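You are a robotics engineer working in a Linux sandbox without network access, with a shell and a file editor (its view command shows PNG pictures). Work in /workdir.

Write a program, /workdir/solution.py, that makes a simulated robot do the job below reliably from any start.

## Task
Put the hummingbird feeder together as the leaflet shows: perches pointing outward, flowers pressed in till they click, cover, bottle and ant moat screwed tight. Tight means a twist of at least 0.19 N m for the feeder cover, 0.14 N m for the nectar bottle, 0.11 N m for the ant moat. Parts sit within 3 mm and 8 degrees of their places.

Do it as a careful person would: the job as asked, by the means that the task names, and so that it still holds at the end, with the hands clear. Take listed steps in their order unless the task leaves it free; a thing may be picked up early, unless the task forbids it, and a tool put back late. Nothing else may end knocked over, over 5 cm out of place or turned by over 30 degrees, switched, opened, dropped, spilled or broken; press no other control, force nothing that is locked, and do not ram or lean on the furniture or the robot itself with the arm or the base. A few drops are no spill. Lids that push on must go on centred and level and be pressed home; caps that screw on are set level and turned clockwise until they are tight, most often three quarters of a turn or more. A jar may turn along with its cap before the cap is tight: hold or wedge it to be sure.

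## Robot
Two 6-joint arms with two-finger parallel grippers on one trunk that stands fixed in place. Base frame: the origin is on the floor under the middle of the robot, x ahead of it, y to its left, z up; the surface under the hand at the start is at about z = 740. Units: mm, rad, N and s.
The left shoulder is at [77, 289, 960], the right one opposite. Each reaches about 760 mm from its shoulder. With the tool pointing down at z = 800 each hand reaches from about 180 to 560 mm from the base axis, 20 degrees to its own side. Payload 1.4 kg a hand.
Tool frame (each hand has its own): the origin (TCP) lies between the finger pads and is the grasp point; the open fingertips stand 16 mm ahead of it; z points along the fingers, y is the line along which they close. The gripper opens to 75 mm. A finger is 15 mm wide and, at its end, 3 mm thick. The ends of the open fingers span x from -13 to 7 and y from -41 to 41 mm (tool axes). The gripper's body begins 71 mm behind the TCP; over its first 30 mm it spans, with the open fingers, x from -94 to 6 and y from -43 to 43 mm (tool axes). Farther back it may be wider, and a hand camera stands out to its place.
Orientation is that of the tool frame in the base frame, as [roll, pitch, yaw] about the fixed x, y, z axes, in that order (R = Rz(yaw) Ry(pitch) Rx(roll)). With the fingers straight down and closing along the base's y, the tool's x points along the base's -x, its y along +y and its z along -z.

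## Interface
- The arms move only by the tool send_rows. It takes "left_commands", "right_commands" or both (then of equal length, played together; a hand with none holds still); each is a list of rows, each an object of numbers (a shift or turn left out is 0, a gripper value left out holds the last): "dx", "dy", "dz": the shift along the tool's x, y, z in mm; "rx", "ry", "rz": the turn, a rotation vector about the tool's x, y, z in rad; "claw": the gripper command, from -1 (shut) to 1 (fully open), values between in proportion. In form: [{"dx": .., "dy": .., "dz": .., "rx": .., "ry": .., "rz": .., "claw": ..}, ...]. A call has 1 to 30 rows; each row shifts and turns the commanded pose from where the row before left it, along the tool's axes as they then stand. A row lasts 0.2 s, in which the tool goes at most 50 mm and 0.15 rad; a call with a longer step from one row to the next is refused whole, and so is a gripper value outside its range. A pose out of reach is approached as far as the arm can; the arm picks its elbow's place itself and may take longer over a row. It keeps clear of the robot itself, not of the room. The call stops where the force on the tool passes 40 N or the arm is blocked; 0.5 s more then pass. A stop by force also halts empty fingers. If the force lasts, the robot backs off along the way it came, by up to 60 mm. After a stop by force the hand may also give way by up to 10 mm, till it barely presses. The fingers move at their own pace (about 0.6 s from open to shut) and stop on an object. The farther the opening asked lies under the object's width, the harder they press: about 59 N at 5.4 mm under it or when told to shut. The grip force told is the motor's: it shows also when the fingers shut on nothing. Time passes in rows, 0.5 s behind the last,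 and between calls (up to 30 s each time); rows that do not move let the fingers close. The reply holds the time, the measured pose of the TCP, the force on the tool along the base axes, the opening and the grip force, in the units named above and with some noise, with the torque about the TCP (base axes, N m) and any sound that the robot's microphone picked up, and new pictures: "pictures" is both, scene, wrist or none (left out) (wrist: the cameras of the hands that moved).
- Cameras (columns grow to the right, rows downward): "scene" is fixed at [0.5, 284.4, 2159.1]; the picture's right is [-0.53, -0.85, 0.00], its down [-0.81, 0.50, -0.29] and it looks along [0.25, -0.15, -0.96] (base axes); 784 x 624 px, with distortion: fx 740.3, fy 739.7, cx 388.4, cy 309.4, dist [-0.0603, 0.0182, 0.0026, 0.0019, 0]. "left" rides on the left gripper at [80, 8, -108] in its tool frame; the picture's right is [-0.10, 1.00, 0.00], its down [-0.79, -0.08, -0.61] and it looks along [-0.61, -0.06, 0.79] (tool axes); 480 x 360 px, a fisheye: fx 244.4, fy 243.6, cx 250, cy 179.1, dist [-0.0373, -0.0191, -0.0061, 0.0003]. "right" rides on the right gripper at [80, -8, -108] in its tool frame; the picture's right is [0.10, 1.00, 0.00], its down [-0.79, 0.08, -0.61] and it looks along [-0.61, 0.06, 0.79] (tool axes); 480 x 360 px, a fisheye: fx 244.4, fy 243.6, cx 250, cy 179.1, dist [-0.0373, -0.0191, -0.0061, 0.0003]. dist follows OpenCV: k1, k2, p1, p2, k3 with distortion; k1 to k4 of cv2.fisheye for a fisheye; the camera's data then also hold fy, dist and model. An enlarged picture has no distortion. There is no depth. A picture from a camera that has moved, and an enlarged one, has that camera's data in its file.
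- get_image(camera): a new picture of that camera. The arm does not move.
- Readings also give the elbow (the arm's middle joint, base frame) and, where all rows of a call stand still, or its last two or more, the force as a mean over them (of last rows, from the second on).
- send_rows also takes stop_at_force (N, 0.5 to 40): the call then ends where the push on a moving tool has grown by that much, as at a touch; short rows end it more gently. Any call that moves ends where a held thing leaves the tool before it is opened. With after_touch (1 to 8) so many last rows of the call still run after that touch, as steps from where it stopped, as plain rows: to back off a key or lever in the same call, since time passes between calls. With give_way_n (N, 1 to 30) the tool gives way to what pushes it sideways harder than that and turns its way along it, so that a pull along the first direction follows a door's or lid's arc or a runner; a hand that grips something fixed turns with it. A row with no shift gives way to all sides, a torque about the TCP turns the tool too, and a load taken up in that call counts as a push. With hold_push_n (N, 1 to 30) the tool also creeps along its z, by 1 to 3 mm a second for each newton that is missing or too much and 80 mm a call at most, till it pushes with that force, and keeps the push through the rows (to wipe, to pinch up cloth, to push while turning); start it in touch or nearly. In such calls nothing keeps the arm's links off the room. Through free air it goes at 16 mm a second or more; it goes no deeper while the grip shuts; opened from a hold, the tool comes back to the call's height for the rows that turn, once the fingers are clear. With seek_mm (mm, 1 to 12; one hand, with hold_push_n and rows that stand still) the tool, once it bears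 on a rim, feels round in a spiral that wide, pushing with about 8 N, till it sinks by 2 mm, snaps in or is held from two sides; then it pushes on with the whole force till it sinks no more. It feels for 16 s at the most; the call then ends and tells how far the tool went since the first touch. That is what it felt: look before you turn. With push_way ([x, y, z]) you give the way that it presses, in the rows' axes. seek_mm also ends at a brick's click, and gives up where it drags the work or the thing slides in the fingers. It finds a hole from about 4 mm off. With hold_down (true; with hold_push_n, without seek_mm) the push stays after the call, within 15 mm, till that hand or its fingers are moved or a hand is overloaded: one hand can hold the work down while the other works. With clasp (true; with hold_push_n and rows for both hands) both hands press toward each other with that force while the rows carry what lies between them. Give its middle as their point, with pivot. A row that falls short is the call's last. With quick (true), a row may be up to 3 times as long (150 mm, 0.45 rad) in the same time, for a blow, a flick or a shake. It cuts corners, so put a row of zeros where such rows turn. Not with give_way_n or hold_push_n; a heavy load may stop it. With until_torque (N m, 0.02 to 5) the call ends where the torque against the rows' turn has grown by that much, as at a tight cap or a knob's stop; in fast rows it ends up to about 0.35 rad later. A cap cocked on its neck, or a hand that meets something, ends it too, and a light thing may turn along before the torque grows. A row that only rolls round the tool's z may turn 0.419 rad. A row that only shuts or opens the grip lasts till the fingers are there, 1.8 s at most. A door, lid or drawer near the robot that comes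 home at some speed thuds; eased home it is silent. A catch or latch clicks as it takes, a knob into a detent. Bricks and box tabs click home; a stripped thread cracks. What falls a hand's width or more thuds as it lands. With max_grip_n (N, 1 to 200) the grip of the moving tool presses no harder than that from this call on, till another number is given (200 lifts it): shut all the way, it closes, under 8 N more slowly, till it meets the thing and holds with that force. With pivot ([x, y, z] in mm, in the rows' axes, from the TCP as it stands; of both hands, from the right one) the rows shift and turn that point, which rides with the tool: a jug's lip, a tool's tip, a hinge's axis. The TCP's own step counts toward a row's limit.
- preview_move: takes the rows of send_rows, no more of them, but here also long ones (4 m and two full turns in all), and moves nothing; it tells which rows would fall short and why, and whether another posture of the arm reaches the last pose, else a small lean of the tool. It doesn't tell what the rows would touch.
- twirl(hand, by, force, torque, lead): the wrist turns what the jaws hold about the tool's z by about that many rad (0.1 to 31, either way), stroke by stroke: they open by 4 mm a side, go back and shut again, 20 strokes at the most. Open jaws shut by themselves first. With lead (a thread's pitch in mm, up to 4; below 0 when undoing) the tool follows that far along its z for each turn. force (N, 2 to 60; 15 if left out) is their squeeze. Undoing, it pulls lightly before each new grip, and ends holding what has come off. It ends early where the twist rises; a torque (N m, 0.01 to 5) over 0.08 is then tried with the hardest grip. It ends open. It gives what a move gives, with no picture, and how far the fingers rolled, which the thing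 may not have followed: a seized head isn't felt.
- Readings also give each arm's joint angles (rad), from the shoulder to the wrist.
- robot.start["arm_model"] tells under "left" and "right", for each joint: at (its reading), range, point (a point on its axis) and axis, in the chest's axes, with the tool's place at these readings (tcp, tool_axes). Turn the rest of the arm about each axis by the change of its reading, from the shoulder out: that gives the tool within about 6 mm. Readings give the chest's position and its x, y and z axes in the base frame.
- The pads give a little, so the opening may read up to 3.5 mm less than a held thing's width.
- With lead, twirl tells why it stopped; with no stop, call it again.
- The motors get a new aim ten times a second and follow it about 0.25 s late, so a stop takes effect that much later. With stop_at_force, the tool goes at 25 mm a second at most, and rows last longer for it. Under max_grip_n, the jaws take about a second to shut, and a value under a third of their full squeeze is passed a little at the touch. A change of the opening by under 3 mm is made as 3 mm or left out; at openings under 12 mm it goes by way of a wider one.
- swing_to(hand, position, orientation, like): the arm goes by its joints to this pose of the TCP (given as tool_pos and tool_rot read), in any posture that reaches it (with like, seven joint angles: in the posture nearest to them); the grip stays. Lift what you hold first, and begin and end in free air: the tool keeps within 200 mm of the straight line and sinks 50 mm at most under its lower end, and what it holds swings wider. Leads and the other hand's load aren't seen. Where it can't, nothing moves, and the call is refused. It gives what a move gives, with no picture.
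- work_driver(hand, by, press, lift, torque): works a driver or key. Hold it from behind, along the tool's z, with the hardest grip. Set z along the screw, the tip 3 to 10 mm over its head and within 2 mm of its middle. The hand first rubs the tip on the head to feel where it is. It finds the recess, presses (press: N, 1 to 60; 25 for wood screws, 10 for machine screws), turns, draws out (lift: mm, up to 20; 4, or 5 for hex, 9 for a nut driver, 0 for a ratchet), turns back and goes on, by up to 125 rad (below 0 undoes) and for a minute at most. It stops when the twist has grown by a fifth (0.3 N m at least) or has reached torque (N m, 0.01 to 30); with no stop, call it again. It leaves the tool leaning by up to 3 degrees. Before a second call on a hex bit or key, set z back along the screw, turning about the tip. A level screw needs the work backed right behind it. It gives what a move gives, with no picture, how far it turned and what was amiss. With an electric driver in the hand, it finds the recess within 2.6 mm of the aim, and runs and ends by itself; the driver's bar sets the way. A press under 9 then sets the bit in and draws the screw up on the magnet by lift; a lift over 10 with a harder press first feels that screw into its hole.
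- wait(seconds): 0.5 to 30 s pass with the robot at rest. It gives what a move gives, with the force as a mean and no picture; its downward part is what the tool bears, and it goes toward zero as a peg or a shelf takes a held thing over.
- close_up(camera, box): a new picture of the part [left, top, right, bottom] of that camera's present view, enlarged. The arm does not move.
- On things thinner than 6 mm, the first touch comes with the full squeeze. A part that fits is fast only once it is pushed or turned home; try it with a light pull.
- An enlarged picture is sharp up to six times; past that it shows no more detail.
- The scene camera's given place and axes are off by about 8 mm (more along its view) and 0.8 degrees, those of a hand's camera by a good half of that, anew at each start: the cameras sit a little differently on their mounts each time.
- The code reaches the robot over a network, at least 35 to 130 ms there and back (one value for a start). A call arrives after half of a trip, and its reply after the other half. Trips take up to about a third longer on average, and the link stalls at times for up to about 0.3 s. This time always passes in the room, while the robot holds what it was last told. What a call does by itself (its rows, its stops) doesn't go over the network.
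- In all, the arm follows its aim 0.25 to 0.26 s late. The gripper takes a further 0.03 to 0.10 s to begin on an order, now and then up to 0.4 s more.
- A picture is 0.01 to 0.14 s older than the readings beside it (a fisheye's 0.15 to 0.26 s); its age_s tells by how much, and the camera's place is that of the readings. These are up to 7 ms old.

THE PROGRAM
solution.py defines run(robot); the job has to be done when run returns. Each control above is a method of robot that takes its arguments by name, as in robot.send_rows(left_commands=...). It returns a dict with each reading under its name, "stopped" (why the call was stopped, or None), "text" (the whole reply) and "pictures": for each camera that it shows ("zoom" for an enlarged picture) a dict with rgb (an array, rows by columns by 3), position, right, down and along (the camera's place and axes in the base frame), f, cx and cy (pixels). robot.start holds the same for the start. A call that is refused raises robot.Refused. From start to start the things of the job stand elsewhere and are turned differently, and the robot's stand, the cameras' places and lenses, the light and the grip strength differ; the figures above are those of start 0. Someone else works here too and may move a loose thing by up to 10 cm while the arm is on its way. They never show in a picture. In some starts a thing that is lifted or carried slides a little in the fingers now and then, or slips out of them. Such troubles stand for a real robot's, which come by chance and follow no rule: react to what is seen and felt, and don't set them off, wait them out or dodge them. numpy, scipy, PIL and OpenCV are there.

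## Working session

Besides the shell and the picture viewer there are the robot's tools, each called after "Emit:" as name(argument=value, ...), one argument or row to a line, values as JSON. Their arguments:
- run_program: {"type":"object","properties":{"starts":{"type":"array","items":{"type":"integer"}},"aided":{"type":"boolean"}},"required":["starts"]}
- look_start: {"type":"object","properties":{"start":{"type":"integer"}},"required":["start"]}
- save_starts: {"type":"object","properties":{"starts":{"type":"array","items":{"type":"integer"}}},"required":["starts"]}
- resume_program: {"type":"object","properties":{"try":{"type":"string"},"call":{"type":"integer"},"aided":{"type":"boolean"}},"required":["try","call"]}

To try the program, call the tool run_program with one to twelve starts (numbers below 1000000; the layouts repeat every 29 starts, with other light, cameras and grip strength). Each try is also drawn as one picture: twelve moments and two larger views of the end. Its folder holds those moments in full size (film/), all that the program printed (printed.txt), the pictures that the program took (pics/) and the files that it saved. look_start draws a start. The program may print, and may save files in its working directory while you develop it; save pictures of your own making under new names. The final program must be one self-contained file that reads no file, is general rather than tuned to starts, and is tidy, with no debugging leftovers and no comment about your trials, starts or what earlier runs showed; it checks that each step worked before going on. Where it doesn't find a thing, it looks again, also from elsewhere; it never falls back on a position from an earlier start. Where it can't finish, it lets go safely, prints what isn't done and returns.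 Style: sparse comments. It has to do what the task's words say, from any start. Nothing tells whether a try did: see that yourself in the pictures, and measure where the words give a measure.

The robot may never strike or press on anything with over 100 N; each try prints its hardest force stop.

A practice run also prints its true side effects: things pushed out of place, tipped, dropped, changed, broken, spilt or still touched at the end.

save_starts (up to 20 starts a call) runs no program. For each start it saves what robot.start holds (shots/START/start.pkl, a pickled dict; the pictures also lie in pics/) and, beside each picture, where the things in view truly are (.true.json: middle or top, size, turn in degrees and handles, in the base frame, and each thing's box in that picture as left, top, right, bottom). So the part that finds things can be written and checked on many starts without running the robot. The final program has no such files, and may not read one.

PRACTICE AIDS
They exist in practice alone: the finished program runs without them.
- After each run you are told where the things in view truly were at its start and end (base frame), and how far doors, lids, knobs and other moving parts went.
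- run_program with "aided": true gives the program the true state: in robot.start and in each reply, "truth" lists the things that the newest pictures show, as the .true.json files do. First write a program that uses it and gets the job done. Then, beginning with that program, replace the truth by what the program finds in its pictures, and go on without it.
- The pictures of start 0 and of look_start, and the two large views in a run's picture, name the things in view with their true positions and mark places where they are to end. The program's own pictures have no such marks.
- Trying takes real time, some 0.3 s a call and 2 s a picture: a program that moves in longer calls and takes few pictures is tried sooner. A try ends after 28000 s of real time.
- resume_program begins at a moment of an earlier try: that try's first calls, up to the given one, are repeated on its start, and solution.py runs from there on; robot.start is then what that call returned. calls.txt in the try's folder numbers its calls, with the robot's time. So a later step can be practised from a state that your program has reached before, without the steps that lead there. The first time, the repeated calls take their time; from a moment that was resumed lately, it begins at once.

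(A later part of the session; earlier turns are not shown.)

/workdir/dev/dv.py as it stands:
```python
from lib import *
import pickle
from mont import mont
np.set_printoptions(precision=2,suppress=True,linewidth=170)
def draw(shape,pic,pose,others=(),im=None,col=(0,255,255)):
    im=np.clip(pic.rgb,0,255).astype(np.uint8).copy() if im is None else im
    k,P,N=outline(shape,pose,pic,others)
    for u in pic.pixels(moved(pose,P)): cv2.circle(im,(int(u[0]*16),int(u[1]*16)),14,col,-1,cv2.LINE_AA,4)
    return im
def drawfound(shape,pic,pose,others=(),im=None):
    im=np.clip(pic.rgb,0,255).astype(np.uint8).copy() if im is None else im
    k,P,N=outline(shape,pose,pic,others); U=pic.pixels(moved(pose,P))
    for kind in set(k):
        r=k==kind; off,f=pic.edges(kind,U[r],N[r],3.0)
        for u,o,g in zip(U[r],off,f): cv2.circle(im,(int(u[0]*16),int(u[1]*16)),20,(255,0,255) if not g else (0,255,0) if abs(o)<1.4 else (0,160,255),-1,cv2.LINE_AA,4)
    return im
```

```bash
cd /workdir/dev; ls; wc -l src/*; cat cur.py; cat stub.py; cat exp.py
```

```text
__pycache__
a.txt
b.txt
ba.py
base.py
build.py
cal10.pkl
cal18.pkl
cal2.pkl
cal8.pkl
calls.py
ck.py
cur.py
cur_perch.py
dv.py
ed.py
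ev.py
exp.py
fake.py
final.py
fit0.py
g1.py
g2.py
g3.py
g4.py
g4b.py
lg
lib.py
mont.py
obs.pkl
rec.py
rp.py
seg
sfit.py
sm.py
src
stub.py
t1.py
t10.py
t11.py
t12.py
t13.py
t14.py
t15.py
t16.py
t17.py
t18.py
t19.py
t2.py
t3.py
t4.py
t5.py
t6.py
t7.py
t8.py
t9.py
tn.py
tr.py
truth.py
v1.py
   148 src/a_geometry.py
   147 src/b_shapes.py
   255 src/c_vision.py
   132 src/d_estimate.py
   130 src/e_arm.py
   372 src/f_room.py
   249 src/g_plan.py
   252 src/h_job.py
   402 src/i_feeder.py
  2087 total
from exp import *
import lib
def main(robot):
    job,room=start(robot,'041_start1',503)
    arm=room.arms[0]
    L=load(folder('041_start1')+'/rec.pkl'); r=L[523][2]; del L
    goal=frame(Rotation.from_euler('xyz',r['left_tool_rot']).as_matrix(),r['left_tool_pos'])
    for name,goal in (('far',shift(z=45)@goal),('mid',pointing_down((430,130,850),-25,10))):
        room.travel(arm,goal)
        end=arm.solve(goal)[0]; start_=shift(z=11)@goal
        lead=arm.solve(start_)[0]-end
        signs=np.array(list(itertools.product((-1,1),repeat=6)))
        leads=np.where(abs(lead)<RUN_UP,np.where(abs(lead)<RUN_UP/4,signs,np.sign(lead))*RUN_UP,lead)
        lead=leads[norm(arm.true_pose(end+leads)[:,:3,3]-start_[:3,3]).argmin()]
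        print(name,end,lead)
        variants={'now':[1,1,.7,.4,.15,0,0,0],
          'slow':[.33,.67,1,1,1,*np.linspace(1,0,13)[1:],0,0],
          'ease':[.25,.6,.9,1,1,.9,.75,.6,.46,.34,.24,.16,.1,.05,.02,0,0,0],
          'slow1.5':list(1.5*np.array([.25,.5,.75,1,1,1,*np.linspace(1,0,19)[1:],0,0])),
          'fast':[1,1,1,.5,0,0,0,0]}
        for v,f in variants.items():
            P=[arm.to_reading(p) for p in arm.true_pose(end+np.outer([0]+f,lead))]
            steps=[untwist(inverse(a)@b) for a,b in zip(P,P[1:])]
            out=[]
            for i in range(6):
                arm.send(steps); out.append(np.r_[arm.reading[:3,3]-P[0][:3,3],arm.joints.read-joint_angles(inverse(arm.shoulder)@P[0])[0],arm.reply['left_wrist_force']])
            print(v); print(np.array(out))
import sys; sys.path.insert(0,'/workdir/dev')
import importlib, exp
def run(robot): exp.run(robot)
from dv import *
from rec import *
import time, ck, contextlib, traceback, importlib
def show(room):
    for t in room.things: print(t.shape.name,t.known,t.middle().round(1),tilt(t.pose()).round(1),'foot',round(t.corners()[:,2].min(),1))
    for arm in room.arms: print(arm.joints.errors, untwist(arm.flange.local), untwist(inverse(arm.shoulder)@arm.base.local))
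def run(robot):
    robot=Rec(robot); t0=time.process_time(); msg=''
    import cur
    with open('log.txt','w',buffering=1) as f, contextlib.redirect_stdout(f):
        try: msg=cur.main(robot)
        except Exception: msg=traceback.format_exc()[-900:]; print(msg)
    print('cpu',round(time.process_time()-t0),'calls',robot.n,msg)
def extra(r):
    return ' | '.join(l for l in r['text'].split('\n') if not l.startswith(('time_s','left_','right_','chest','left joints','right joints')))
def say(job,arm,tag=''):
    r=arm.reply; s=arm.side
    print(tag,job.robot.n,'t',r['time_s'],'tcp',arm.pose()[:3,3].round(2),'roll',round(arm.joints.read[5]),'F',r[s+'_wrist_force'],'M',r[s+'_moment'],'w',arm.opening,r['stopped'] or '',extra(r))
def yaw(p): return round(np.degrees(np.arctan2(p[1,0],p[0,0])),1)
def start(robot,run,n):
    import glob
    job=ck.restore(robot,folder(run)+f'/ck_{n}.pkl'); job.__class__=Builder; return job,job.room
def spin(arm,axis,angle,step=7.5,rest=0,**o):
    n=int(np.ceil(abs(angle)/step)); t=arm.pose()
    return arm.follow([axis@turn(Z,-a)@inverse(axis)@t for a in np.linspace(0,angle,n+1)[1:]],rest=rest,**o)
def tq(arm):
    r=arm.reply; s=arm.side
    return 'roll %d Mz %.2f F %s z %.1f %s%s'%(arm.joints.read[5],r[s+'_moment'][2],r[s+'_wrist_force'],arm.pose()[2,3],r['stopped'] or '',extra(r))
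def see(job,arm,things=None):
    room=job.room; basin,cover=room.basin,room.cover
    basin.hang(None,basin.pose(),variance(3,3,.2,.05,.05,10)); cover.hang(None,cover.pose(),variance(3,3,2,1,1,20))
    for t in (cover,basin):
        pic=room.zoom(arm.camera,t.corners(),10); best=None
        for a in range(-36,36,9):
            m=Match(t.shape,pic,inverse(arm.camera.pose())@t.pose()@turn(Z,a),variance(3,3,2,1,1,6),room.around(arm.camera,t),14)
            if best is None or m.merit>best.merit: best=m
        t.local=t.local@turn(Z,untwist(inverse(t.pose())@arm.camera.pose()@best.pose)[5]); room.accept(arm.camera,t,best)
    print('  see',job.robot.n,'basin',basin.pose()[:3,3].round(1),round(yaw(basin.pose())%72,1),'rel',untwist(inverse(basin.pose())@cover.pose()).round(1)[:5],round((yaw(cover.pose())-yaw(basin.pose()))%72,1))
_track=Room.track; _adopt=Room.adopt; _snap=Room.snap; _look=Room.look
def snap(self,*a,**k):
    p=_snap(self,*a,**k); Room.pic=p; return p
def look(self,arm,thing,*a,**k):
    r=_look(self,arm,thing,*a,**k); p=Room.pic; im=None
    try:
        for t in [thing]+([self.cover] if thing is self.basin and self.cover.fitted else []):
            im=draw(t.shape,p,inverse(p.camera.pose())@t.pose(),self.around(p.camera,t),im)
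        cv2.imwrite(f'ov_{self.robot.n}.jpg',im[...,::-1])
    except Exception as e: print('overlay',e)
    return r
Room.snap=snap; Room.look=look
```

```bash
cd /workdir/dev; cat src/i_feeder*
```

```text
# ---------------------------------------------------------------- assembly

# Heights of a part on the one that takes it: at the first touch, at rest, and home.
HEIGHTS = {COVER: (27.4, 24.8, 20.65), PERCH: (LUG_TOP + PEG, LUG_TOP, LUG_TOP), FLOWER: (COVER_FACE + STEM, COVER_FACE, COVER_FACE),
           BOTTLE: (SOCKET_TOP, 20.7, 12.3), MOAT: (173.4, 166.8, 162.6)}
PLACES = {PERCH: [turn(Z, angle) @ shift(LUG_RADIUS) for angle in FIFTHS],
          FLOWER: [turn(Z, angle) @ shift(PORT_RADIUS) for angle in FIFTHS]}
SEARCH = [np.eye(4)] * 3 + [shift(*moved(turn(Z, 137 * i), (radius, 0, 0))) for i, radius in enumerate(np.linspace(0.9, 1.7, 5))]
# The push while screwing. The feeder turns on the table at about 0.025 N m for each newton, well over tight.
PUSH = {COVER: 20, BOTTLE: 15, MOAT: 12}
TURN_GRIP = {COVER: (33, 36, 54), BOTTLE: (123, 55.4, 75), MOAT: (30.5, 44.2, 64)}


class Builder(Handler):
    def parent(self, thing):
        room = self.room
        return {COVER: room.basin, PERCH: room.basin, FLOWER: room.cover, BOTTLE: room.cover, MOAT: room.bottle}[thing.shape]

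    def need(self, *things):
        strayed, self.strayed = self.strayed, []
        self.search([*things, *strayed])
        for thing in things:
            if not thing.known:
                raise Unfinished(f'a {thing.shape.name} was not found')

    def loose(self):
        room = self.room
        return [thing for thing in room.known(room.basin, room.board, room.block) if thing.parent is None]

    def site(self):
        """Where to build: one hand must get straight above the tall feeder, and the other must reach its side."""
        room = self.room
        places, free, inside = self.planner.free_places(*room.known(room.board, room.block))
        here = room.basin.pose()[:2, 3]
        stay = norm(places - here).argmin()
        places[stay] = here
        cost = 0.08 * np.clip(FEEDER_RADIUS + 8 - free, 0, None) + 0.1 * np.clip(65 - inside, 0, None) + 1.5
        cost[(free < 98) | (inside < 28)] += 100
        cost[stay] -= 3.0 if room.cover.parent else 1.5
        for thing in self.loose():
            apart = cKDTree(moved(thing.pose(), thing.shape.surface)[:, :2]).query(places)[0]
            cost += (apart < FEEDER_RADIUS) * (3.0 if thing is room.bottle else 1.0)
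        totals = []
        for arm in room.arms:
            offsets = places - arm.shoulder[:2, 3]
            tools = turn(Z, np.degrees(np.arctan2(offsets[:, 1], offsets[:, 0])) + [[0], [50]]) @ turn(Y, 174)
            tools[..., :2, 3], tools[..., 2, 3] = places, [[TABLE + 40], [TABLE + 235]]
            spare = arm.solve(tools)[1].min(0)
            across = norm(places - room.other(arm).shoulder[:2, 3])
            totals.append(cost + 15 / np.maximum(spare, 0.5) + 0.025 * np.clip(across - 450, 0, None) + 100 * (across > 660))
        return places[np.min(totals, 0).argmin()]

    def settle(self):
        """Sees that the basin stands on a good site with room around it."""
        room, basin, planner = self.room, self.room.basin, self.planner
        self.need(basin)
        if planner.reserved is None or norm(basin.pose()[:2, 3] - planner.reserved) > 25:
            planner.reserved = self.site()
            print('site', planner.reserved, basin.pose()[:2, 3])  # DEV
        place = planner.reserved
        for thing in self.loose():
            if norm(moved(thing.pose(), thing.shape.surface)[:, :2] - place).min() < FEEDER_RADIUS - 8:
                self.empty_hands()
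                self.carry(thing, planner.rests(thing))
        if norm(basin.pose()[:2, 3] - place) > 25 or basin.parent:
            self.empty_hands(basin)
            if room.parts(basin):
                self.slide(place)
            else:
                self.carry(basin, [(shift(*place, TABLE) @ turn(Z, yaw), 0) for yaw in range(0, 72, 12)])

    def slide(self, place):
        """Moves the half-built feeder over the table."""
        room, basin = self.room, self.room.basin
        handle = room.bottle if room.bottle.parent is room.cover else room.cover
        arm, grip, tool = self.planner.drag(handle, shift(*(place - basin.pose()[:2, 3])))
        if self.grasp(arm, handle, grip, tool):
            start, goal = arm.pose(), shift(*(place - basin.pose()[:2, 3])) @ arm.pose()
            arm.line(goal, 5.0)
            arm.approach(goal, goal, 3.0, 1)
            arm.grip(grip.opening)
            room.lay(basin, shift(*(arm.pose() - start)[:2, 3]) @ basin.pose(), 4, 8)
            arm.line(arm.pose() @ shift(z=-45))
            self.refind(arm)

    def refind(self, arm):
        """Finds the feeder anew, however it has turned."""
        room, basin = self.room, self.room.basin
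        match = room.recognise(room.zoom(arm.camera, basin.corners(), 22), basin, basin.middle())
        print('   refind', self.robot.n, np.round(room.last, 2))  # DEV
        if not match:
            self.lose(basin)
            raise Setback('the feeder is not where it was')
        room.adopt(arm.camera, basin, match)

    def over(self, thing, seat):
        return inverse(self.parent(thing).pose() @ seat) @ thing.pose()

    def height(self, arm, seat):
        """Of the held part over its seat, allowing for how the arm bends."""
        return self.over(arm.load, seat)[2, 3] + 0.1 * max(arm.lift() - 2, 0)

    def see_seat(self, arm, seat):
        room, thing = self.room, arm.load
        if thing is room.moat:
            return self.sight(arm, room.bottle)
        return self.sight(arm, room.basin, (self.parent(thing).pose() @ seat)[None, :3, 3], 80 if thing is room.cover else 55)

    def line_up(self, arm, seat, height):
        """Brings the held part to a height over its seat, looking after each move."""
        thing, sightings = arm.load, []

        def aim():
            sightings.append(self.see_seat(arm, seat))
            print('      over', self.robot.n, untwist(inverse(shift(z=height)) @ self.over(thing, seat)))  # DEV
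            return self.parent(thing).pose() @ seat @ shift(z=height) @ inverse(thing.local)

        self.sight(arm, thing)
        goal = aim()
        if gap(goal, arm.pose())[0] > 40:
            raise Setback('the feeder was moved')
        arm.approach(goal, shift(z=11) @ goal, 0.5, 6, aim)
        if not any(sightings):
            self.lose(self.room.basin)
            raise Setback('the feeder does not show')

    def misjudged(self, arm, seat, touch):
        """A part that has missed its hole stands at a known height, which tells the camera's error of distance."""
        arm.push(3, 4)
        self.sight(arm, arm.load)
        self.see_seat(arm, seat)
        place = self.over(arm.load, seat)[:3, 3]
        ray = unit(place - (inverse(self.parent(arm.load).pose() @ seat) @ arm.camera.pose())[:3, 3])
        print('   misjudged', self.robot.n, place - (0, 0, touch), ray)  # DEV
        return ray * np.clip((place[2] - touch) / min(ray[2], -0.5), -4, 4)

    def vacant(self, shape):
        taken = [part.local[:2, 3] for part in self.room.parts(self.room.basin) if part.shape is shape]
        return [place for place in PLACES.get(shape, [np.eye(4)]) if all(norm(place[:2, 3] - at) > 10 for at in taken)]

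    def seats(self, thing):
        return [(self.parent(thing).pose() @ place @ shift(z=HEIGHTS[thing.shape][1]), 0) for place in self.vacant(thing.shape)]

    def set_in(self, thing):
        """Takes a part to a free place on the feeder and lowers it till it rests there."""
        touch, rest, _ = HEIGHTS[thing.shape]
        arm, tool = self.fetch(thing, self.seats(thing))
        seat = inverse(self.parent(thing).pose()) @ tool @ thing.local @ shift(z=-rest)
        self.planner.tried = arm, tool
        self.park(self.room.other(arm))
        self.room.travel(arm, shift(z=touch - rest + 18) @ tool)
        errors = []
        for aside in SEARCH:
            aimed = seat @ shift(*np.mean(errors[-3:] or [(0, 0, 0)], 0)) @ aside
            self.line_up(arm, aimed, touch + 4)
            arm.sounds = ''
            for goal, limit in ((touch - 5.5, max(touch - 2.6, rest + 1.3)), (rest - 1.5, max((touch + rest) / 2, rest + 1.3))):
                arm.go(arm.straight(shift(z=min(0, goal - self.height(arm, aimed))) @ arm.pose(), 2.0))
                print('   down', self.robot.n, self.height(arm, aimed).round(1), round(limit, 1), arm.reply[arm.side + '_wrist_force'], arm.sounds)  # DEV
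                if self.height(arm, aimed) > limit and not arm.sounds:
                    break
            else:
                return arm, aimed
            if abs(self.height(arm, aimed) - touch) < 3.5:
                errors.append(self.misjudged(arm, seat, touch))
            arm.go(arm.straight(shift(z=touch + 12 - self.height(arm, aimed)) @ arm.pose()))
        raise Setback(f'the {thing.shape.name} did not go in')

    def let_go(self, arm, height):
        """Leaves the held part on the seat that it is nearest to."""
        thing = arm.load
        arm.push(1)
        self.release(arm)
        parent, pose = self.parent(thing), self.over(thing, np.eye(4))
        seat = min(PLACES.get(thing.shape, [np.eye(4)]), key=lambda place: gap(place, pose)[0])
        rotation = seat if thing.shape is PERCH else levelled(pose)
        thing.hang(parent, parent.pose() @ frame(rotation[:3, :3], seat[:3, 3]) @ shift(z=height), variance(0.5, 0.5, 1, 1, 1, 3))

    def insert(self, thing):
        """Puts in a perch, or a flower, which has to click."""
        arm, seat = self.set_in(thing)
        home = HEIGHTS[thing.shape][2]
        for force in (12, 20, 30, 30) if thing.shape is FLOWER else (8,):
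            if not arm.sounds:
                arm.push(force)
        height = self.height(arm, seat)
        print('   pushed', self.robot.n, (height - home).round(1), arm.sounds)  # DEV
        if height > home + (2 if thing.shape is FLOWER else 5) and not arm.sounds:
            raise Setback(f'the {thing.shape.name} did not go home')
        self.let_go(arm, home)
        arm.line(arm.pose() @ shift(z=-40))
        if not self.check(arm, thing):
            raise Setback(f'the {thing.shape.name} does not sit right')

    def check(self, arm, thing):
        """Counts a perch or flower as fitted if it is seen to sit where it belongs."""
        self.sight(arm, self.room.basin)
        seen, parent = self.sight(arm, thing), self.parent(thing)
        homes = [place @ shift(z=HEIGHTS[thing.shape][2]) for place in PLACES[thing.shape]]
        pose = self.over(thing, np.eye(4))
        home = min(homes, key=lambda home: gap(home, pose)[0])
        distance, angle = gap(home, pose)[0], gap(home, pose)[1] if thing.shape is PERCH else tilt(pose)
        print('   check', thing.shape.name, seen, untwist(inverse(home) @ pose))  # DEV
        if distance > 2.8 or angle > 8 or not seen:
            thing.hang(None, thing.pose(), variance(2, 2, 2, 4, 4, 4))
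            return False
        thing.hang(parent, thing.pose(), variance(0.5, 0.5, 1, 1, 1, 3))
        thing.fitted = True
        return True

    def inspect(self, thing):
        """Looks at a perch or flower that seems to be in its place, though it was not seen to go there."""
        place = thing.middle()
        self.empty_hands()
        arm = min(self.room.arms, key=lambda arm: norm(arm.shoulder[:3, 3] - place))
        self.park(self.room.other(arm))
        self.view(arm, place, (190, 240, 300), lambda angles: norm(angles[:, 3:]))
        return self.check(arm, thing)

    def arc(self, arm, thing, lean):
        """The longest run of free tool poses, clockwise round a part, relative to its foot."""
        height, _, opening = TURN_GRIP[thing.shape]
        ring = turn(Z, -np.arange(0, 360, 7.5)) @ shift(z=height) @ turn(Y, 180 - lean) @ shift(x=1.5)
        tools, obstacles = shift(*thing.pose()[:3, 3]) @ ring, self.room.obstacles(arm, thing, parked=True)
        spare = np.minimum(arm.solve(tools)[1], arm.solve(shift(z=13) @ tools)[1])
        free = [room > 3 and self.room.clearance(arm, tool, opening, obstacles) > 2 for room, tool in zip(spare, tools)]
        runs = [list(run) for good, run in itertools.groupby(range(2 * len(ring)), lambda i: free[i % len(ring)]) if good]
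        return ring[np.array(max(runs, key=len, default=[]), int)[:30] % len(ring)]

    def circling(self, thing, ring):
        """The poses of a ring where the part now stands."""
        height = np.array([0, 0, TURN_GRIP[thing.shape][0]])
        return shift(*(moved(thing.pose(), height) - height)) @ ring

    def hover(self, thing):
        """Brings the hand that can turn a part farthest over it: that arm and its ring."""
        arcs = []
        for lean in (0, 12, 24):
            if all(len(ring) < 22 for _, ring in arcs):
                arcs += [(arm, self.arc(arm, thing, lean)) for arm in self.room.arms]
        arm, ring = max(arcs, key=lambda pair: len(pair[1]))
        if len(ring) < 9:
            self.planner.reserved = None
            self.settle()
            raise Setback(f'no hand could turn the {thing.shape.name}')
        self.empty_hands()
        self.park(self.room.other(arm))
        start = self.circling(thing, ring)[0]
        self.room.travel(arm, self.room.raised(arm, start, 34), TURN_GRIP[thing.shape][2])
        self.sight(arm, self.room.basin)
        goal = self.room.raised(arm, self.circling(thing, ring)[0], 17)
        if gap(goal, start)[0] > 45:
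            raise Setback('the feeder was moved')
        arm.approach(goal, shift(z=10) @ goal, tries=1)
        return arm, ring

    def stroke(self, arm, thing, ring, angle, push, **limit):
        """Turns a part clockwise while pressing on it: whether the torque ended that, and how far the hand went."""
        room, grip = self.room, Grip(None, *TURN_GRIP[thing.shape][1:], 0, 'main')

        def progress():
            return int(np.argmin([gap(arm.pose(), tool)[1] for tool in ring]))

        if progress():
            arm.go(shift(z=5) @ self.circling(thing, ring)[progress()::-1])
        self.sight(arm, room.basin)
        if thing is not room.cover:
            room.look(arm, thing)
        path = self.circling(thing, ring)[:int(round(angle / 7.5)) + 1]
        if gap(path[0], arm.pose())[0] > 30:
            raise Setback('the feeder was moved')
        arm.approach(path[0], shift(z=12) @ path[0], 1.0, 3)
        self.close_on(arm, thing, grip)
        held = inverse(arm.pose()) @ thing.pose()
        arm.push(push, 4)
        stopped = arm.follow(arm.pose() @ inverse(path[0]) @ path[1:], rest=0, hold_push_n=push, push_way=arm.down(), **limit)
        torque = arm.reply[arm.side + '_moment'][2]  # DEV
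        arm.push(1, 4)
        pose = arm.pose() @ held
        arm.grip(grip.opening)
        if thing.fitted:
            room.basin.local = room.basin.local @ turn(Z, -7.5 * progress())
        self.refind(arm)
        if not thing.fitted:
            pose, parent = inverse(thing.parent.pose()) @ pose, thing.parent
            height = max(pose[2, 3], HEIGHTS[thing.shape][2])
            thing.hang(parent, parent.pose() @ frame(levelled(pose)[:3, :3], (0, 0, height)), variance(0.4, 0.4, 1.5, 0.5, 0.5, 5))
        print('   stroke', self.robot.n, progress() * 7.5, bool(stopped), 'Mz', torque, 'height', thing.local[2, 3].round(1), room.basin.pose()[:2, 3], arm.sounds)  # DEV
        return bool(stopped), 7.5 * progress()

    def screw(self, thing):
        """Turns a part till the whole feeder, pressed on to the table, turns along."""
        room, push = self.room, PUSH[thing.shape]
        arm, ring = self.hover(thing)
        testing = False
        for _ in range(24):
            before = room.basin.pose()
            if testing:
                stopped, _ = self.stroke(arm, thing, ring, 30, push)
            else:
                stopped, _ = self.stroke(arm, thing, ring, 360, push, until_torque=push / 70)
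            slip = (10 - untwist(inverse(before) @ room.basin.pose())[5]) % 72 - 10
            print('   slip', slip.round(1))  # DEV
            if testing and slip > 9:
                break
            testing = stopped or slip > 8
        else:
            raise Setback(f'the {thing.shape.name} does not get tight')
        if thing is room.cover:
            room.turned(room.zoom(arm.camera, thing.corners(), 8), thing)
        else:
            room.look(arm, thing)
        print('   tight', self.robot.n, untwist(thing.local))  # DEV
        thing.fitted = True

    def present(self, thing):
        """Turns the feeder if that brings a vacant place for a part into much easier reach."""
        room, basin = self.room, self.room.basin
        stand, costs = basin.local, {}
        for angle in (0, 35, 70, 110, 150, 190, 240, 290, 330):
            toll = 4.5 * bool(angle) + angle / 150
            if min(costs.values(), default=np.inf) > toll + 2 * REGRIP:
                basin.local = stand @ turn(Z, -angle)
                costs[angle] = toll + self.planner.cheapest(thing, self.seats(thing))[0]
        basin.local, angle = stand, min(costs, key=costs.get)
        print('   present', angle, np.round(list(costs.values()), 1))  # DEV
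        if angle:
            arm, ring = self.hover(room.cover)
            for _ in range(4):
                if angle > 12:
                    angle -= self.stroke(arm, room.cover, ring, angle, 4)[1]

    def fit(self):
        """Fits the next part, going on from wherever an earlier attempt ended."""
        room, waiting = self.room, self.unfitted()
        thing = min((part for part in waiting if part.shape is waiting[0].shape),
                    key=lambda part: (not part.parent, part.failures + 1.5 * (not part.known), norm(part.middle() - room.basin.middle())))
        thing.failures += 1
        self.need(room.basin, thing)
        placed = thing.parent is self.parent(thing)
        if thing.shape in PLACES:
            placed = placed or any(gap(seat, thing.pose())[0] < 8 for seat, _ in self.seats(thing))
            if not room.holder(thing) and placed and self.inspect(thing):
                return
        if thing.parent is not self.parent(thing):
            self.settle()
            self.empty_hands(thing)
            if thing.shape in PLACES:
                if not room.holder(thing):
                    self.present(thing)
                return self.insert(thing)
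            arm, seat = self.set_in(thing)
            arm.push(8)
            self.let_go(arm, self.height(arm, seat))
            arm.line(arm.pose() @ shift(z=-12 if tilt(arm.pose()) > 165 else -45))
        self.screw(thing)

    def review(self):
        """Looks the feeder over from both sides; a part that is missing from it counts as not fitted."""
        room, basin = self.room, self.room.basin
        self.need(basin)
        verdicts = {part: [] for part in room.parts(basin)}
        for arm in room.arms:
            if self.view(arm, basin.middle() + (0, 0, 70), (300, 370), lambda angles: norm(angles[:, 3:])):
                self.refind(arm)
                picture = room.zoom(arm.camera, np.vstack([part.corners() for part in verdicts]), 5)
                for part in verdicts:
                    verdicts[part].append(room.track(picture, part) or room.look(arm, part))
                self.park(arm)
        print('   review', [(part.shape.name, seen, untwist(part.local)[2:5].round(1)) for part, seen in verdicts.items()])  # DEV
        for part, seen in verdicts.items():
            if part.shape not in PUSH and False in seen and True not in seen:
                self.lose(part)

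    def unfitted(self):
        return [thing for shape in HEIGHTS for thing in self.room.things if thing.shape is shape and not thing.fitted]

    def build(self):
        self.attempt(self.survey)
        ck.save(self)  # DEV
        self.assemble()

    def assemble(self):
        for _ in range(3):
            while self.unfitted():
                self.attempt(self.fit)
                ck.save(self)  # DEV
            self.attempt(self.review)
            if not self.unfitted():
                return self.attempt(self.park, *self.room.arms)
        raise Unfinished('parts keep coming off')


def run(robot):
    builder = Builder(robot)
    try:
        builder.build()
        print('The feeder is put together.')
    except Exception as error:
        if not isinstance(error, Unfinished): raise  # DEV
        builder.give_up()
        print(f'Not finished: {error}. Not fitted:', ', '.join(thing.shape.name for thing in builder.unfitted()) or 'nothing')
```

```bash
cd /workdir/dev; cat src/h_job*; cat src/e_arm*
```

```text
# ---------------------------------------------------------------- handling

SQUEEZE = {BASIN: [200], COVER: [200], PERCH: [200], FLOWER: [6, 200], BOTTLE: [30], MOAT: [30]}
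TILES = np.array([(x, y, TABLE) for x in (310, 470, 630) for y in range(-550, 551, 220)], float)


class Handler:
    """Finds things, picks them up and puts them down."""

    def __init__(self, robot):
        self.robot, self.room = robot, Room(robot)
        self.planner, self.strayed = Planner(self.room), []

    def missing(self):
        return [thing for thing in self.room.things if not thing.known]

    def reachable(self, place):
        return self.room.reach_of(place) / 790

    def park(self, *arms):
        for arm in arms:
            if gap(arm.pose(), self.room.home(arm))[0] > 20:
                self.room.travel(arm, self.room.home(arm))

    def view(self, arm, place, distances, rate):
        """Takes the camera to the free viewpoint whose joint angles rate lowest."""
        room = self.room
        poses = room.viewpoints(arm, place, distances, TABLE + (110 if room.bottle.known else 210))
        obstacles, load = room.obstacles(arm), arm.load and (arm.load.shape, arm.load.local)
        for pose in poses[np.argsort(rate(arm.solve(poses)[0]) + 1000 * self.planner.failed(arm, poses))] if len(poses) else ():
            if room.clearance(arm, pose, arm.opening, obstacles, load, 50) > 40:
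                self.planner.tried = arm, pose
                room.travel(arm, pose)
                return True

    def survey(self):
        room = self.room
        blind = [arm for arm in room.arms if not room.find_fingers(arm)]
        self.park(*room.arms)
        room.scan(self.missing(), self.reachable)
        for arm in room.arms:
            self.calibrate(arm, arm in blind)
            self.park(arm)
        self.search(self.missing())
        room.footprints = [thing.corners() for thing in room.known()]

    def calibrate(self, arm, blind):
        """Looks at the large things from postures that differ most, which shows the arm's errors."""
        room, postures = self.room, [arm.solve(arm.pose())[0]]
        blind = blind and not room.find_fingers(arm)
        marks = sorted((thing for thing in room.known() if thing.shape in FLAT[:3]),
                       key=lambda thing: norm(thing.middle() - arm.shoulder[:3, 3]))
        for mark in [*marks[:2], room.basin, *marks[:2]]:
            if mark.known and self.view(arm, mark.middle(), (240, 310, 380),
                                        lambda angles: -np.min([norm(angles - posture) for posture in postures], 0)):
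                postures.append(arm.solve(arm.pose())[0])
                blind = blind and not room.find_fingers(arm)
                if room.look(arm, mark) is False:
                    self.lose(mark)
                if self.missing():
                    room.discover(room.snap(arm.camera), self.missing(), self.reachable, 1)

    def lose(self, thing):
        if self.room.holder(thing):
            self.room.holder(thing).load = None
        thing.hang(None, thing.pose(), np.eye(6))
        thing.known = thing.fitted = False
        self.strayed.append(thing)

    def search(self, things):
        """Looks for lost things with the hands' cameras where they are, from above, and then from place to place."""
        room = self.room

        def lost():
            return [thing for thing in things if not thing.known]

        for arm in room.arms:
            if lost() and gap(arm.pose(), room.home(arm))[0] > 20:
                room.discover(room.snap(arm.camera), lost(), self.reachable)
        if lost():
            self.park(*room.arms)
            room.scan(self.missing(), self.reachable)
        last = lost()[0].middle() if lost() else np.zeros(3)
        places = [last] * bool(last[2] > 500) + sorted(TILES, key=lambda place: norm(place - last))
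        for place in places:
            arm = room.arms[int(place[1] < 0)]
            if not lost():
                return
            self.park(room.other(arm))
            if self.view(arm, place, (260, 330), lambda angles: norm(angles[:, 3:])):
                room.discover(room.snap(arm.camera), self.missing(), self.reachable)
                room.discover(room.snap(room.scene), lost(), self.reachable)

    def sight(self, arm, thing, *focus):
        seen = self.room.look(arm, thing, *focus)
        if seen is False and (thing is not arm.load or not arm.holds()):
            self.lose(thing)
            raise Setback(f'the {thing.shape.name} is not where it was')
        return seen

    def close_on(self, arm, thing, grip):
        arm.hold = grip
        for force in SQUEEZE[thing.shape]:
            arm.grip(0, force)
            print('   gripped', self.robot.n, thing.shape.name, arm.opening, grip.width, round(grip.cost, 1), arm.reply[arm.side + '_wrist_force'])  # DEV
            if grip.kind == 'rough':
                grip.width = max(arm.opening, 8)
            if not arm.holds():
                raise Setback(f'the grip on the {thing.shape.name} failed')

    def grasp(self, arm, thing, grip, tool):
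        """Closes a hand on a thing, unless it turns out to lie otherwise than was planned for."""
        room, planned, root = self.room, thing.pose(), self.room.root(thing)
        hold = inverse(planned) @ tool

        def aim():
            self.sight(arm, root)
            pose = thing.shape.nearest(thing.pose(), planned) @ hold
            floor = max(TABLE, thing.corners()[:, 2].min())
            return shift(z=max(0, floor + 1 - moved(pose, gripper(grip.opening).hull)[:, 2].min())) @ pose

        def as_planned():
            distance, angle = gap(planned, thing.shape.nearest(thing.pose(), planned))
            return distance < 12 and angle < 14

        self.park(room.other(arm))
        self.planner.tried = arm, tool
        room.travel(arm, tool @ shift(z=-50), grip.opening)
        for back in (22, 0):
            goal = aim()
            if not as_planned():
                return False
            arm.approach(goal @ shift(z=-back), goal @ shift(z=-back - 12), 0.9, 1 if back else 4,
                         aim if thing.shape is FLOWER and not back else None)
        if not as_planned():
            return False
        print('   aimed', self.robot.n, untwist(inverse(arm.pose()) @ thing.shape.nearest(thing.pose(), planned) @ hold))  # DEV
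        self.close_on(arm, thing, grip)
        aside = untwist(inverse(arm.pose()) @ thing.shape.nearest(thing.pose(), planned) @ hold)[1]
        root.local = shift(*(-aside * arm.pose()[:3, 1])) @ root.local
        return True

    def way_out(self, thing):
        """Shifts that lift a thing; if it lies under another, they draw it out first."""
        room = self.room
        points = np.vstack([moved(other.pose(), other.shape.surface) for other in room.known(thing)])
        points = points[points[:, 2] > thing.corners()[:, 2].min() + 2]

        def spare(way):
            near = moved(inverse(way @ thing.pose()), points)
            return min(piece.distance(near, 3) for piece in thing.shape.pieces)

        least = min(spare(np.eye(4)), 2) - 1
        for reach, heading in [(0, 0), *itertools.product((15, 30, 45), range(0, 360, 30))]:
            x, y, _ = moved(turn(Z, heading), (reach, 0, 0))
            ways = [shift(x / 2, y / 2, 3), *(shift(x, y, z) for z in (3, 10, 17, 25))]
            if all(spare(way) > least for way in ways):
                return ways if reach else [shift(z=12), shift(z=25)]
        return [shift(z=12), shift(z=25)]

    def pick(self, arm, thing, grip, tool):
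        if self.grasp(arm, thing, grip, tool):
            thing.hang(arm.hand, thing.pose(), variance(1.5, 1.5, 1.5, 4, 4, 4))
            arm.load = thing
            ways = self.way_out(thing)
            print('   way out', ways[-1][:3, 3]) if len(ways) > 2 else 0  # DEV
            arm.go(np.repeat(ways @ arm.pose(), 1 + (len(ways) > 2), 0))
            self.sight(arm, thing)

    def release(self, arm, parent=None, slack=1.0):
        thing = arm.load
        arm.grip(arm.hold.opening)
        thing.hang(parent, thing.pose(), variance(*[slack] * 3, *[2 * slack] * 3))
        arm.load = None

    def set_down(self, arm, tool):
        room, thing = self.room, arm.load
        self.planner.tried = arm, tool
        room.travel(arm, shift(z=20) @ tool)
        held = thing.local
        self.sight(arm, thing)
        if gap(held, thing.local)[1] > 14:
            return
        tool = shift(z=TABLE - moved(tool @ thing.local, thing.shape.corners)[:, 2].min()) @ tool
        arm.approach(shift(z=4) @ tool, shift(z=16) @ tool, 1.5, 2)
        arm.line(shift(z=-1.5) @ tool, 3.0)
        self.release(arm, slack=3.0)
        if thing.shape in FLAT:
            room.lay(thing, thing.pose(), 4, 4)
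        arm.line(arm.pose() @ shift(z=-45))
        self.sight(arm, thing)

    def fetch(self, thing, goals):
        """Gets a thing into a hand that can take it to one of the goals: that arm, and its tool's pose there."""
        for _ in range(12):
            moves = self.planner.plan(thing, goals)
            arm, grip, take, leave, there = moves[0]
            print(' plan', self.robot.n, thing.shape.name, [(m[0].side, m[1].kind, round(180 - tilt(m[2])), round(180 - tilt(m[3])), m[3][:3, 3].round()) for m in moves])  # DEV
            if arm.load is not thing:
                self.pick(arm, thing, grip, take)
            elif not there:
                self.set_down(arm, leave)
            else:
                return arm, leave
        raise Setback(f'the {thing.shape.name} could not be taken the right way round')

    def carry(self, thing, goals):
        for _ in range(3):
            self.set_down(*self.fetch(thing, goals))
            if not self.room.holder(thing):
                return
        raise Setback(f'the {thing.shape.name} keeps turning in the hand')

    def empty_hands(self, keep=None):
        for arm in self.room.arms:
            if arm.load not in (None, keep):
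                self.carry(arm.load, self.planner.rests(arm.load))

    def back_off(self):
        """After a setback: notes what has slipped out, lets go of what is not carried and draws the hands back."""
        self.planner.shun()
        for arm in self.room.arms:
            if arm.load and not arm.holds():
                self.lose(arm.load)
            if not arm.load and arm.hold and arm.opening < arm.hold.opening - 5:
                arm.grip(arm.hold.opening)
            if gap(arm.pose(), self.room.home(arm))[0] > 20:
                ways = [shift(z=30) @ arm.pose()] * bool(arm.load) + [arm.pose() @ shift(z=-back) for back in (40, 20)]
                arm.line(next((way for way in ways if arm.solve(way)[1] > 0), arm.pose()))

    def attempt(self, step, *arguments, tries=8):
        for _ in range(tries):
            try:
                return step(*arguments)
            except (Setback, self.robot.Refused, np.linalg.LinAlgError) as error:
                trouble = error
                print('Setback:', trouble)
                print('SETBACK', self.robot.n, trouble)  # DEV
                self.back_off()
        raise Unfinished(trouble)

    def give_up(self):
        """Puts down what the hands hold and draws them back."""
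            self.attempt(self.empty_hands, tries=3)
        for arm in self.room.arms:
                if arm.load:
                    arm.line(shift(z=TABLE - arm.load.corners()[:, 2].min()) @ arm.pose(), 5.0, stop_at_force=10)
                    self.release(arm)
                self.back_off()
                self.attempt(self.park, arm, tries=3)
# -------------------------------------------------------------------- arms

WOBBLE = variance(0.6, 0.6, 0.6, 0.12, 0.12, 0.12)
RUN_UP = np.array([0.95, 0.8, 0.9, 1.5, 1.0, 2.0])
ROW_KEYS = ('dx', 'dy', 'dz', 'rx', 'ry', 'rz')


class Arm:
    """One arm. Goals are true poses; the readings and commands are off from them."""

    def __init__(self, robot, side, estimate):
        self.robot, self.side, self.estimate = robot, side, estimate
        self.shoulder = shift(60, 300 * SIDE[side], 960)
        self.base = Node(estimate, None, self.shoulder, variance(5, 4, 5, 0.4, 0.7, 0.3))
        self.joints = Joints(estimate, self.base)
        self.flange = Node(estimate, self.joints, np.eye(4), variance(1.5, 1, 1.5, 0.3, 0.3, 0.3))
        self.hand = Node(estimate, self.flange, np.eye(4), WOBBLE)
        data = robot.start['pictures'][side]
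        self.camera = Camera(estimate, side, data, self.hand, MOUNT[side], np.zeros((6, 6)))
        self.camera.arm = self
        self.reading = self.load = self.hold = None
        self.sounds = ''
        self.take(robot.start)

    def take(self, reply):
        self.reply, self.opening = reply, reply[self.side + '_gripper_width']
        self.sounds += ''.join(line for line in reply['text'].splitlines() if line.startswith('heard'))
        rotation = Rotation.from_euler('xyz', reply[self.side + '_tool_rot']).as_matrix()
        reading = frame(rotation, reply[self.side + '_tool_pos'])
        if self.reading is not None:
            distance, angle = gap(self.reading, reading)
            keep = np.exp(-distance / 400 - angle / 60 - 0.15)
            self.hand.local = twist(untwist(self.hand.local) * keep)
            self.estimate.loosen(self.hand, WOBBLE * (1 - keep ** 2), keep)
        self.reading = reading
        self.joints.note(joint_angles(inverse(self.shoulder) @ reading)[0])

    def pose(self):
        return self.hand.pose()

    def solve(self, poses):
        """True joint angles for true tool poses, and the degrees to spare at the tightest limit."""
        angles, stretch = joint_angles(inverse(self.base.local) @ poses @ inverse(self.flange.local @ self.hand.local))
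        read = angles - self.joints.errors[:6]
        return angles, np.minimum(np.minimum(read - LOWEST, HIGHEST - read).min(-1), stretch * 0.8)

    def true_pose(self, angles):
        return self.base.local @ links(angles)[-1] @ self.flange.local @ self.hand.local

    def to_reading(self, pose):
        angles = self.solve(pose)[0]
        return self.shoulder @ links(angles - self.joints.error(angles - self.joints.error(angles)))[-1]

    def send(self, steps, opening=None, **options):
        rows = [dict(zip(ROW_KEYS, map(float, [*step[:3], *np.radians(step[3:])]))) for step in steps]
        if opening is not None:
            rows[max(0, len(rows) - 4)]['claw'] = float(np.clip(opening / 37.5 - 1, -1, 1))
        for first in range(0, len(rows), 30):
            self.take(self.robot.send_rows(**{self.side + '_commands': rows[first:first + 30]}, **options))
            if self.reply['stopped']:
                return self.reply['stopped']
            if 'short by' in self.reply['text'] and not options:
                return 'out of reach'

    def follow(self, path, opening=None, rest=3, **options):
        self.joints.swing(self.solve(np.array([self.pose(), *path]))[0][:, 0])
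        readings = [self.reading] + [self.to_reading(pose) for pose in path]
        steps = [untwist(inverse(a) @ b) for a, b in zip(readings, readings[1:])]
        return self.send(steps + [np.zeros(6)] * rest, opening, **options)

    def straight(self, goal, pace=15.0):
        start = self.pose()
        step = untwist(inverse(start) @ goal)
        count = int(max(norm(step[:3]) / pace, norm(step[3:]) / 5)) + 1
        return [start @ twist(step * (i + 1) / count) for i in range(count)]

    def line(self, goal, pace=15.0, **options):
        return self.follow(self.straight(goal, pace), **options)

    def go(self, path, opening=None, **options):
        stopped = self.follow(path, opening, **options)
        if stopped:
            raise Setback(f'the {self.side} arm was stopped: {stopped}')

    def approach(self, goal, start, within=0.8, tries=4, aim=None):
        """Comes to a pose from start; aim looks and renews the goal.

        Friction leaves the same error after the same run-up, so another run makes up for it.
        """
        end = self.solve(goal)[0]
        lead = self.solve(start)[0] - end
        signs = np.array(list(itertools.product((-1, 1), repeat=6)))
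        leads = np.where(abs(lead) < RUN_UP, np.where(abs(lead) < RUN_UP / 4, signs, np.sign(lead)) * RUN_UP, lead)
        lead = leads[norm(self.true_pose(end + leads)[:, :3, 3] - start[:3, 3]).argmin()]
        miss = np.zeros(6)
        for count in range(tries):
            end = self.solve(goal @ twist(miss * (0.5 if norm(miss[:3]) < 2 else 0.1)))[0]
            run = list(self.true_pose(end + np.outer([1, 1, 0.7, 0.4, 0.15, 0], lead)))
            self.go(self.straight(run[0]) + run[1:], rest=2)
            if self.lift() > 14:
                raise Setback(f'the {self.side} hand met something')
            goal = aim() if aim else goal
            miss = untwist(inverse(goal) @ self.pose())
            if norm(goal[:3, :3] @ miss[:3] * (1, 1, 0.5)) < within * (1 + 0.15 * count) and norm(miss[3:]) < 1.5:
                return

    def lift(self):
        """The upward force on the tool."""
        return self.reply[self.side + '_wrist_force'][2]

    def down(self):
        """The way to command, in the tool's axes, that truly leads down."""
        way = (inverse(self.reading) @ self.to_reading(shift(z=-10) @ self.pose()))[:3, 3]
        return [float(v) for v in unit(way)]

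    def push(self, force, rows=6, **options):
        return self.send([np.zeros(6)] * rows, hold_push_n=force, push_way=self.down(), **options)

    def grip(self, opening, force=200):
        self.send([np.zeros(6)], opening, max_grip_n=force)

    def holds(self):
        return abs(self.opening - self.hold.width) < 4.5

    def body(self, angles=None):
        """Centres of 45 mm balls that fill the arm from the elbow to the wrist."""
        frames = self.joints.frames if angles is None else links(angles)
        spine = np.array([frames[1][:3, 3], frames[2][:3, 3], moved(frames[2], (-60, 0, 60)),
                          frames[3][:3, 3], frames[4][:3, 3]])
        return moved(self.base.local, np.linspace(spine[:-1], spine[1:], 6)[1:].reshape(-1, 3))
```

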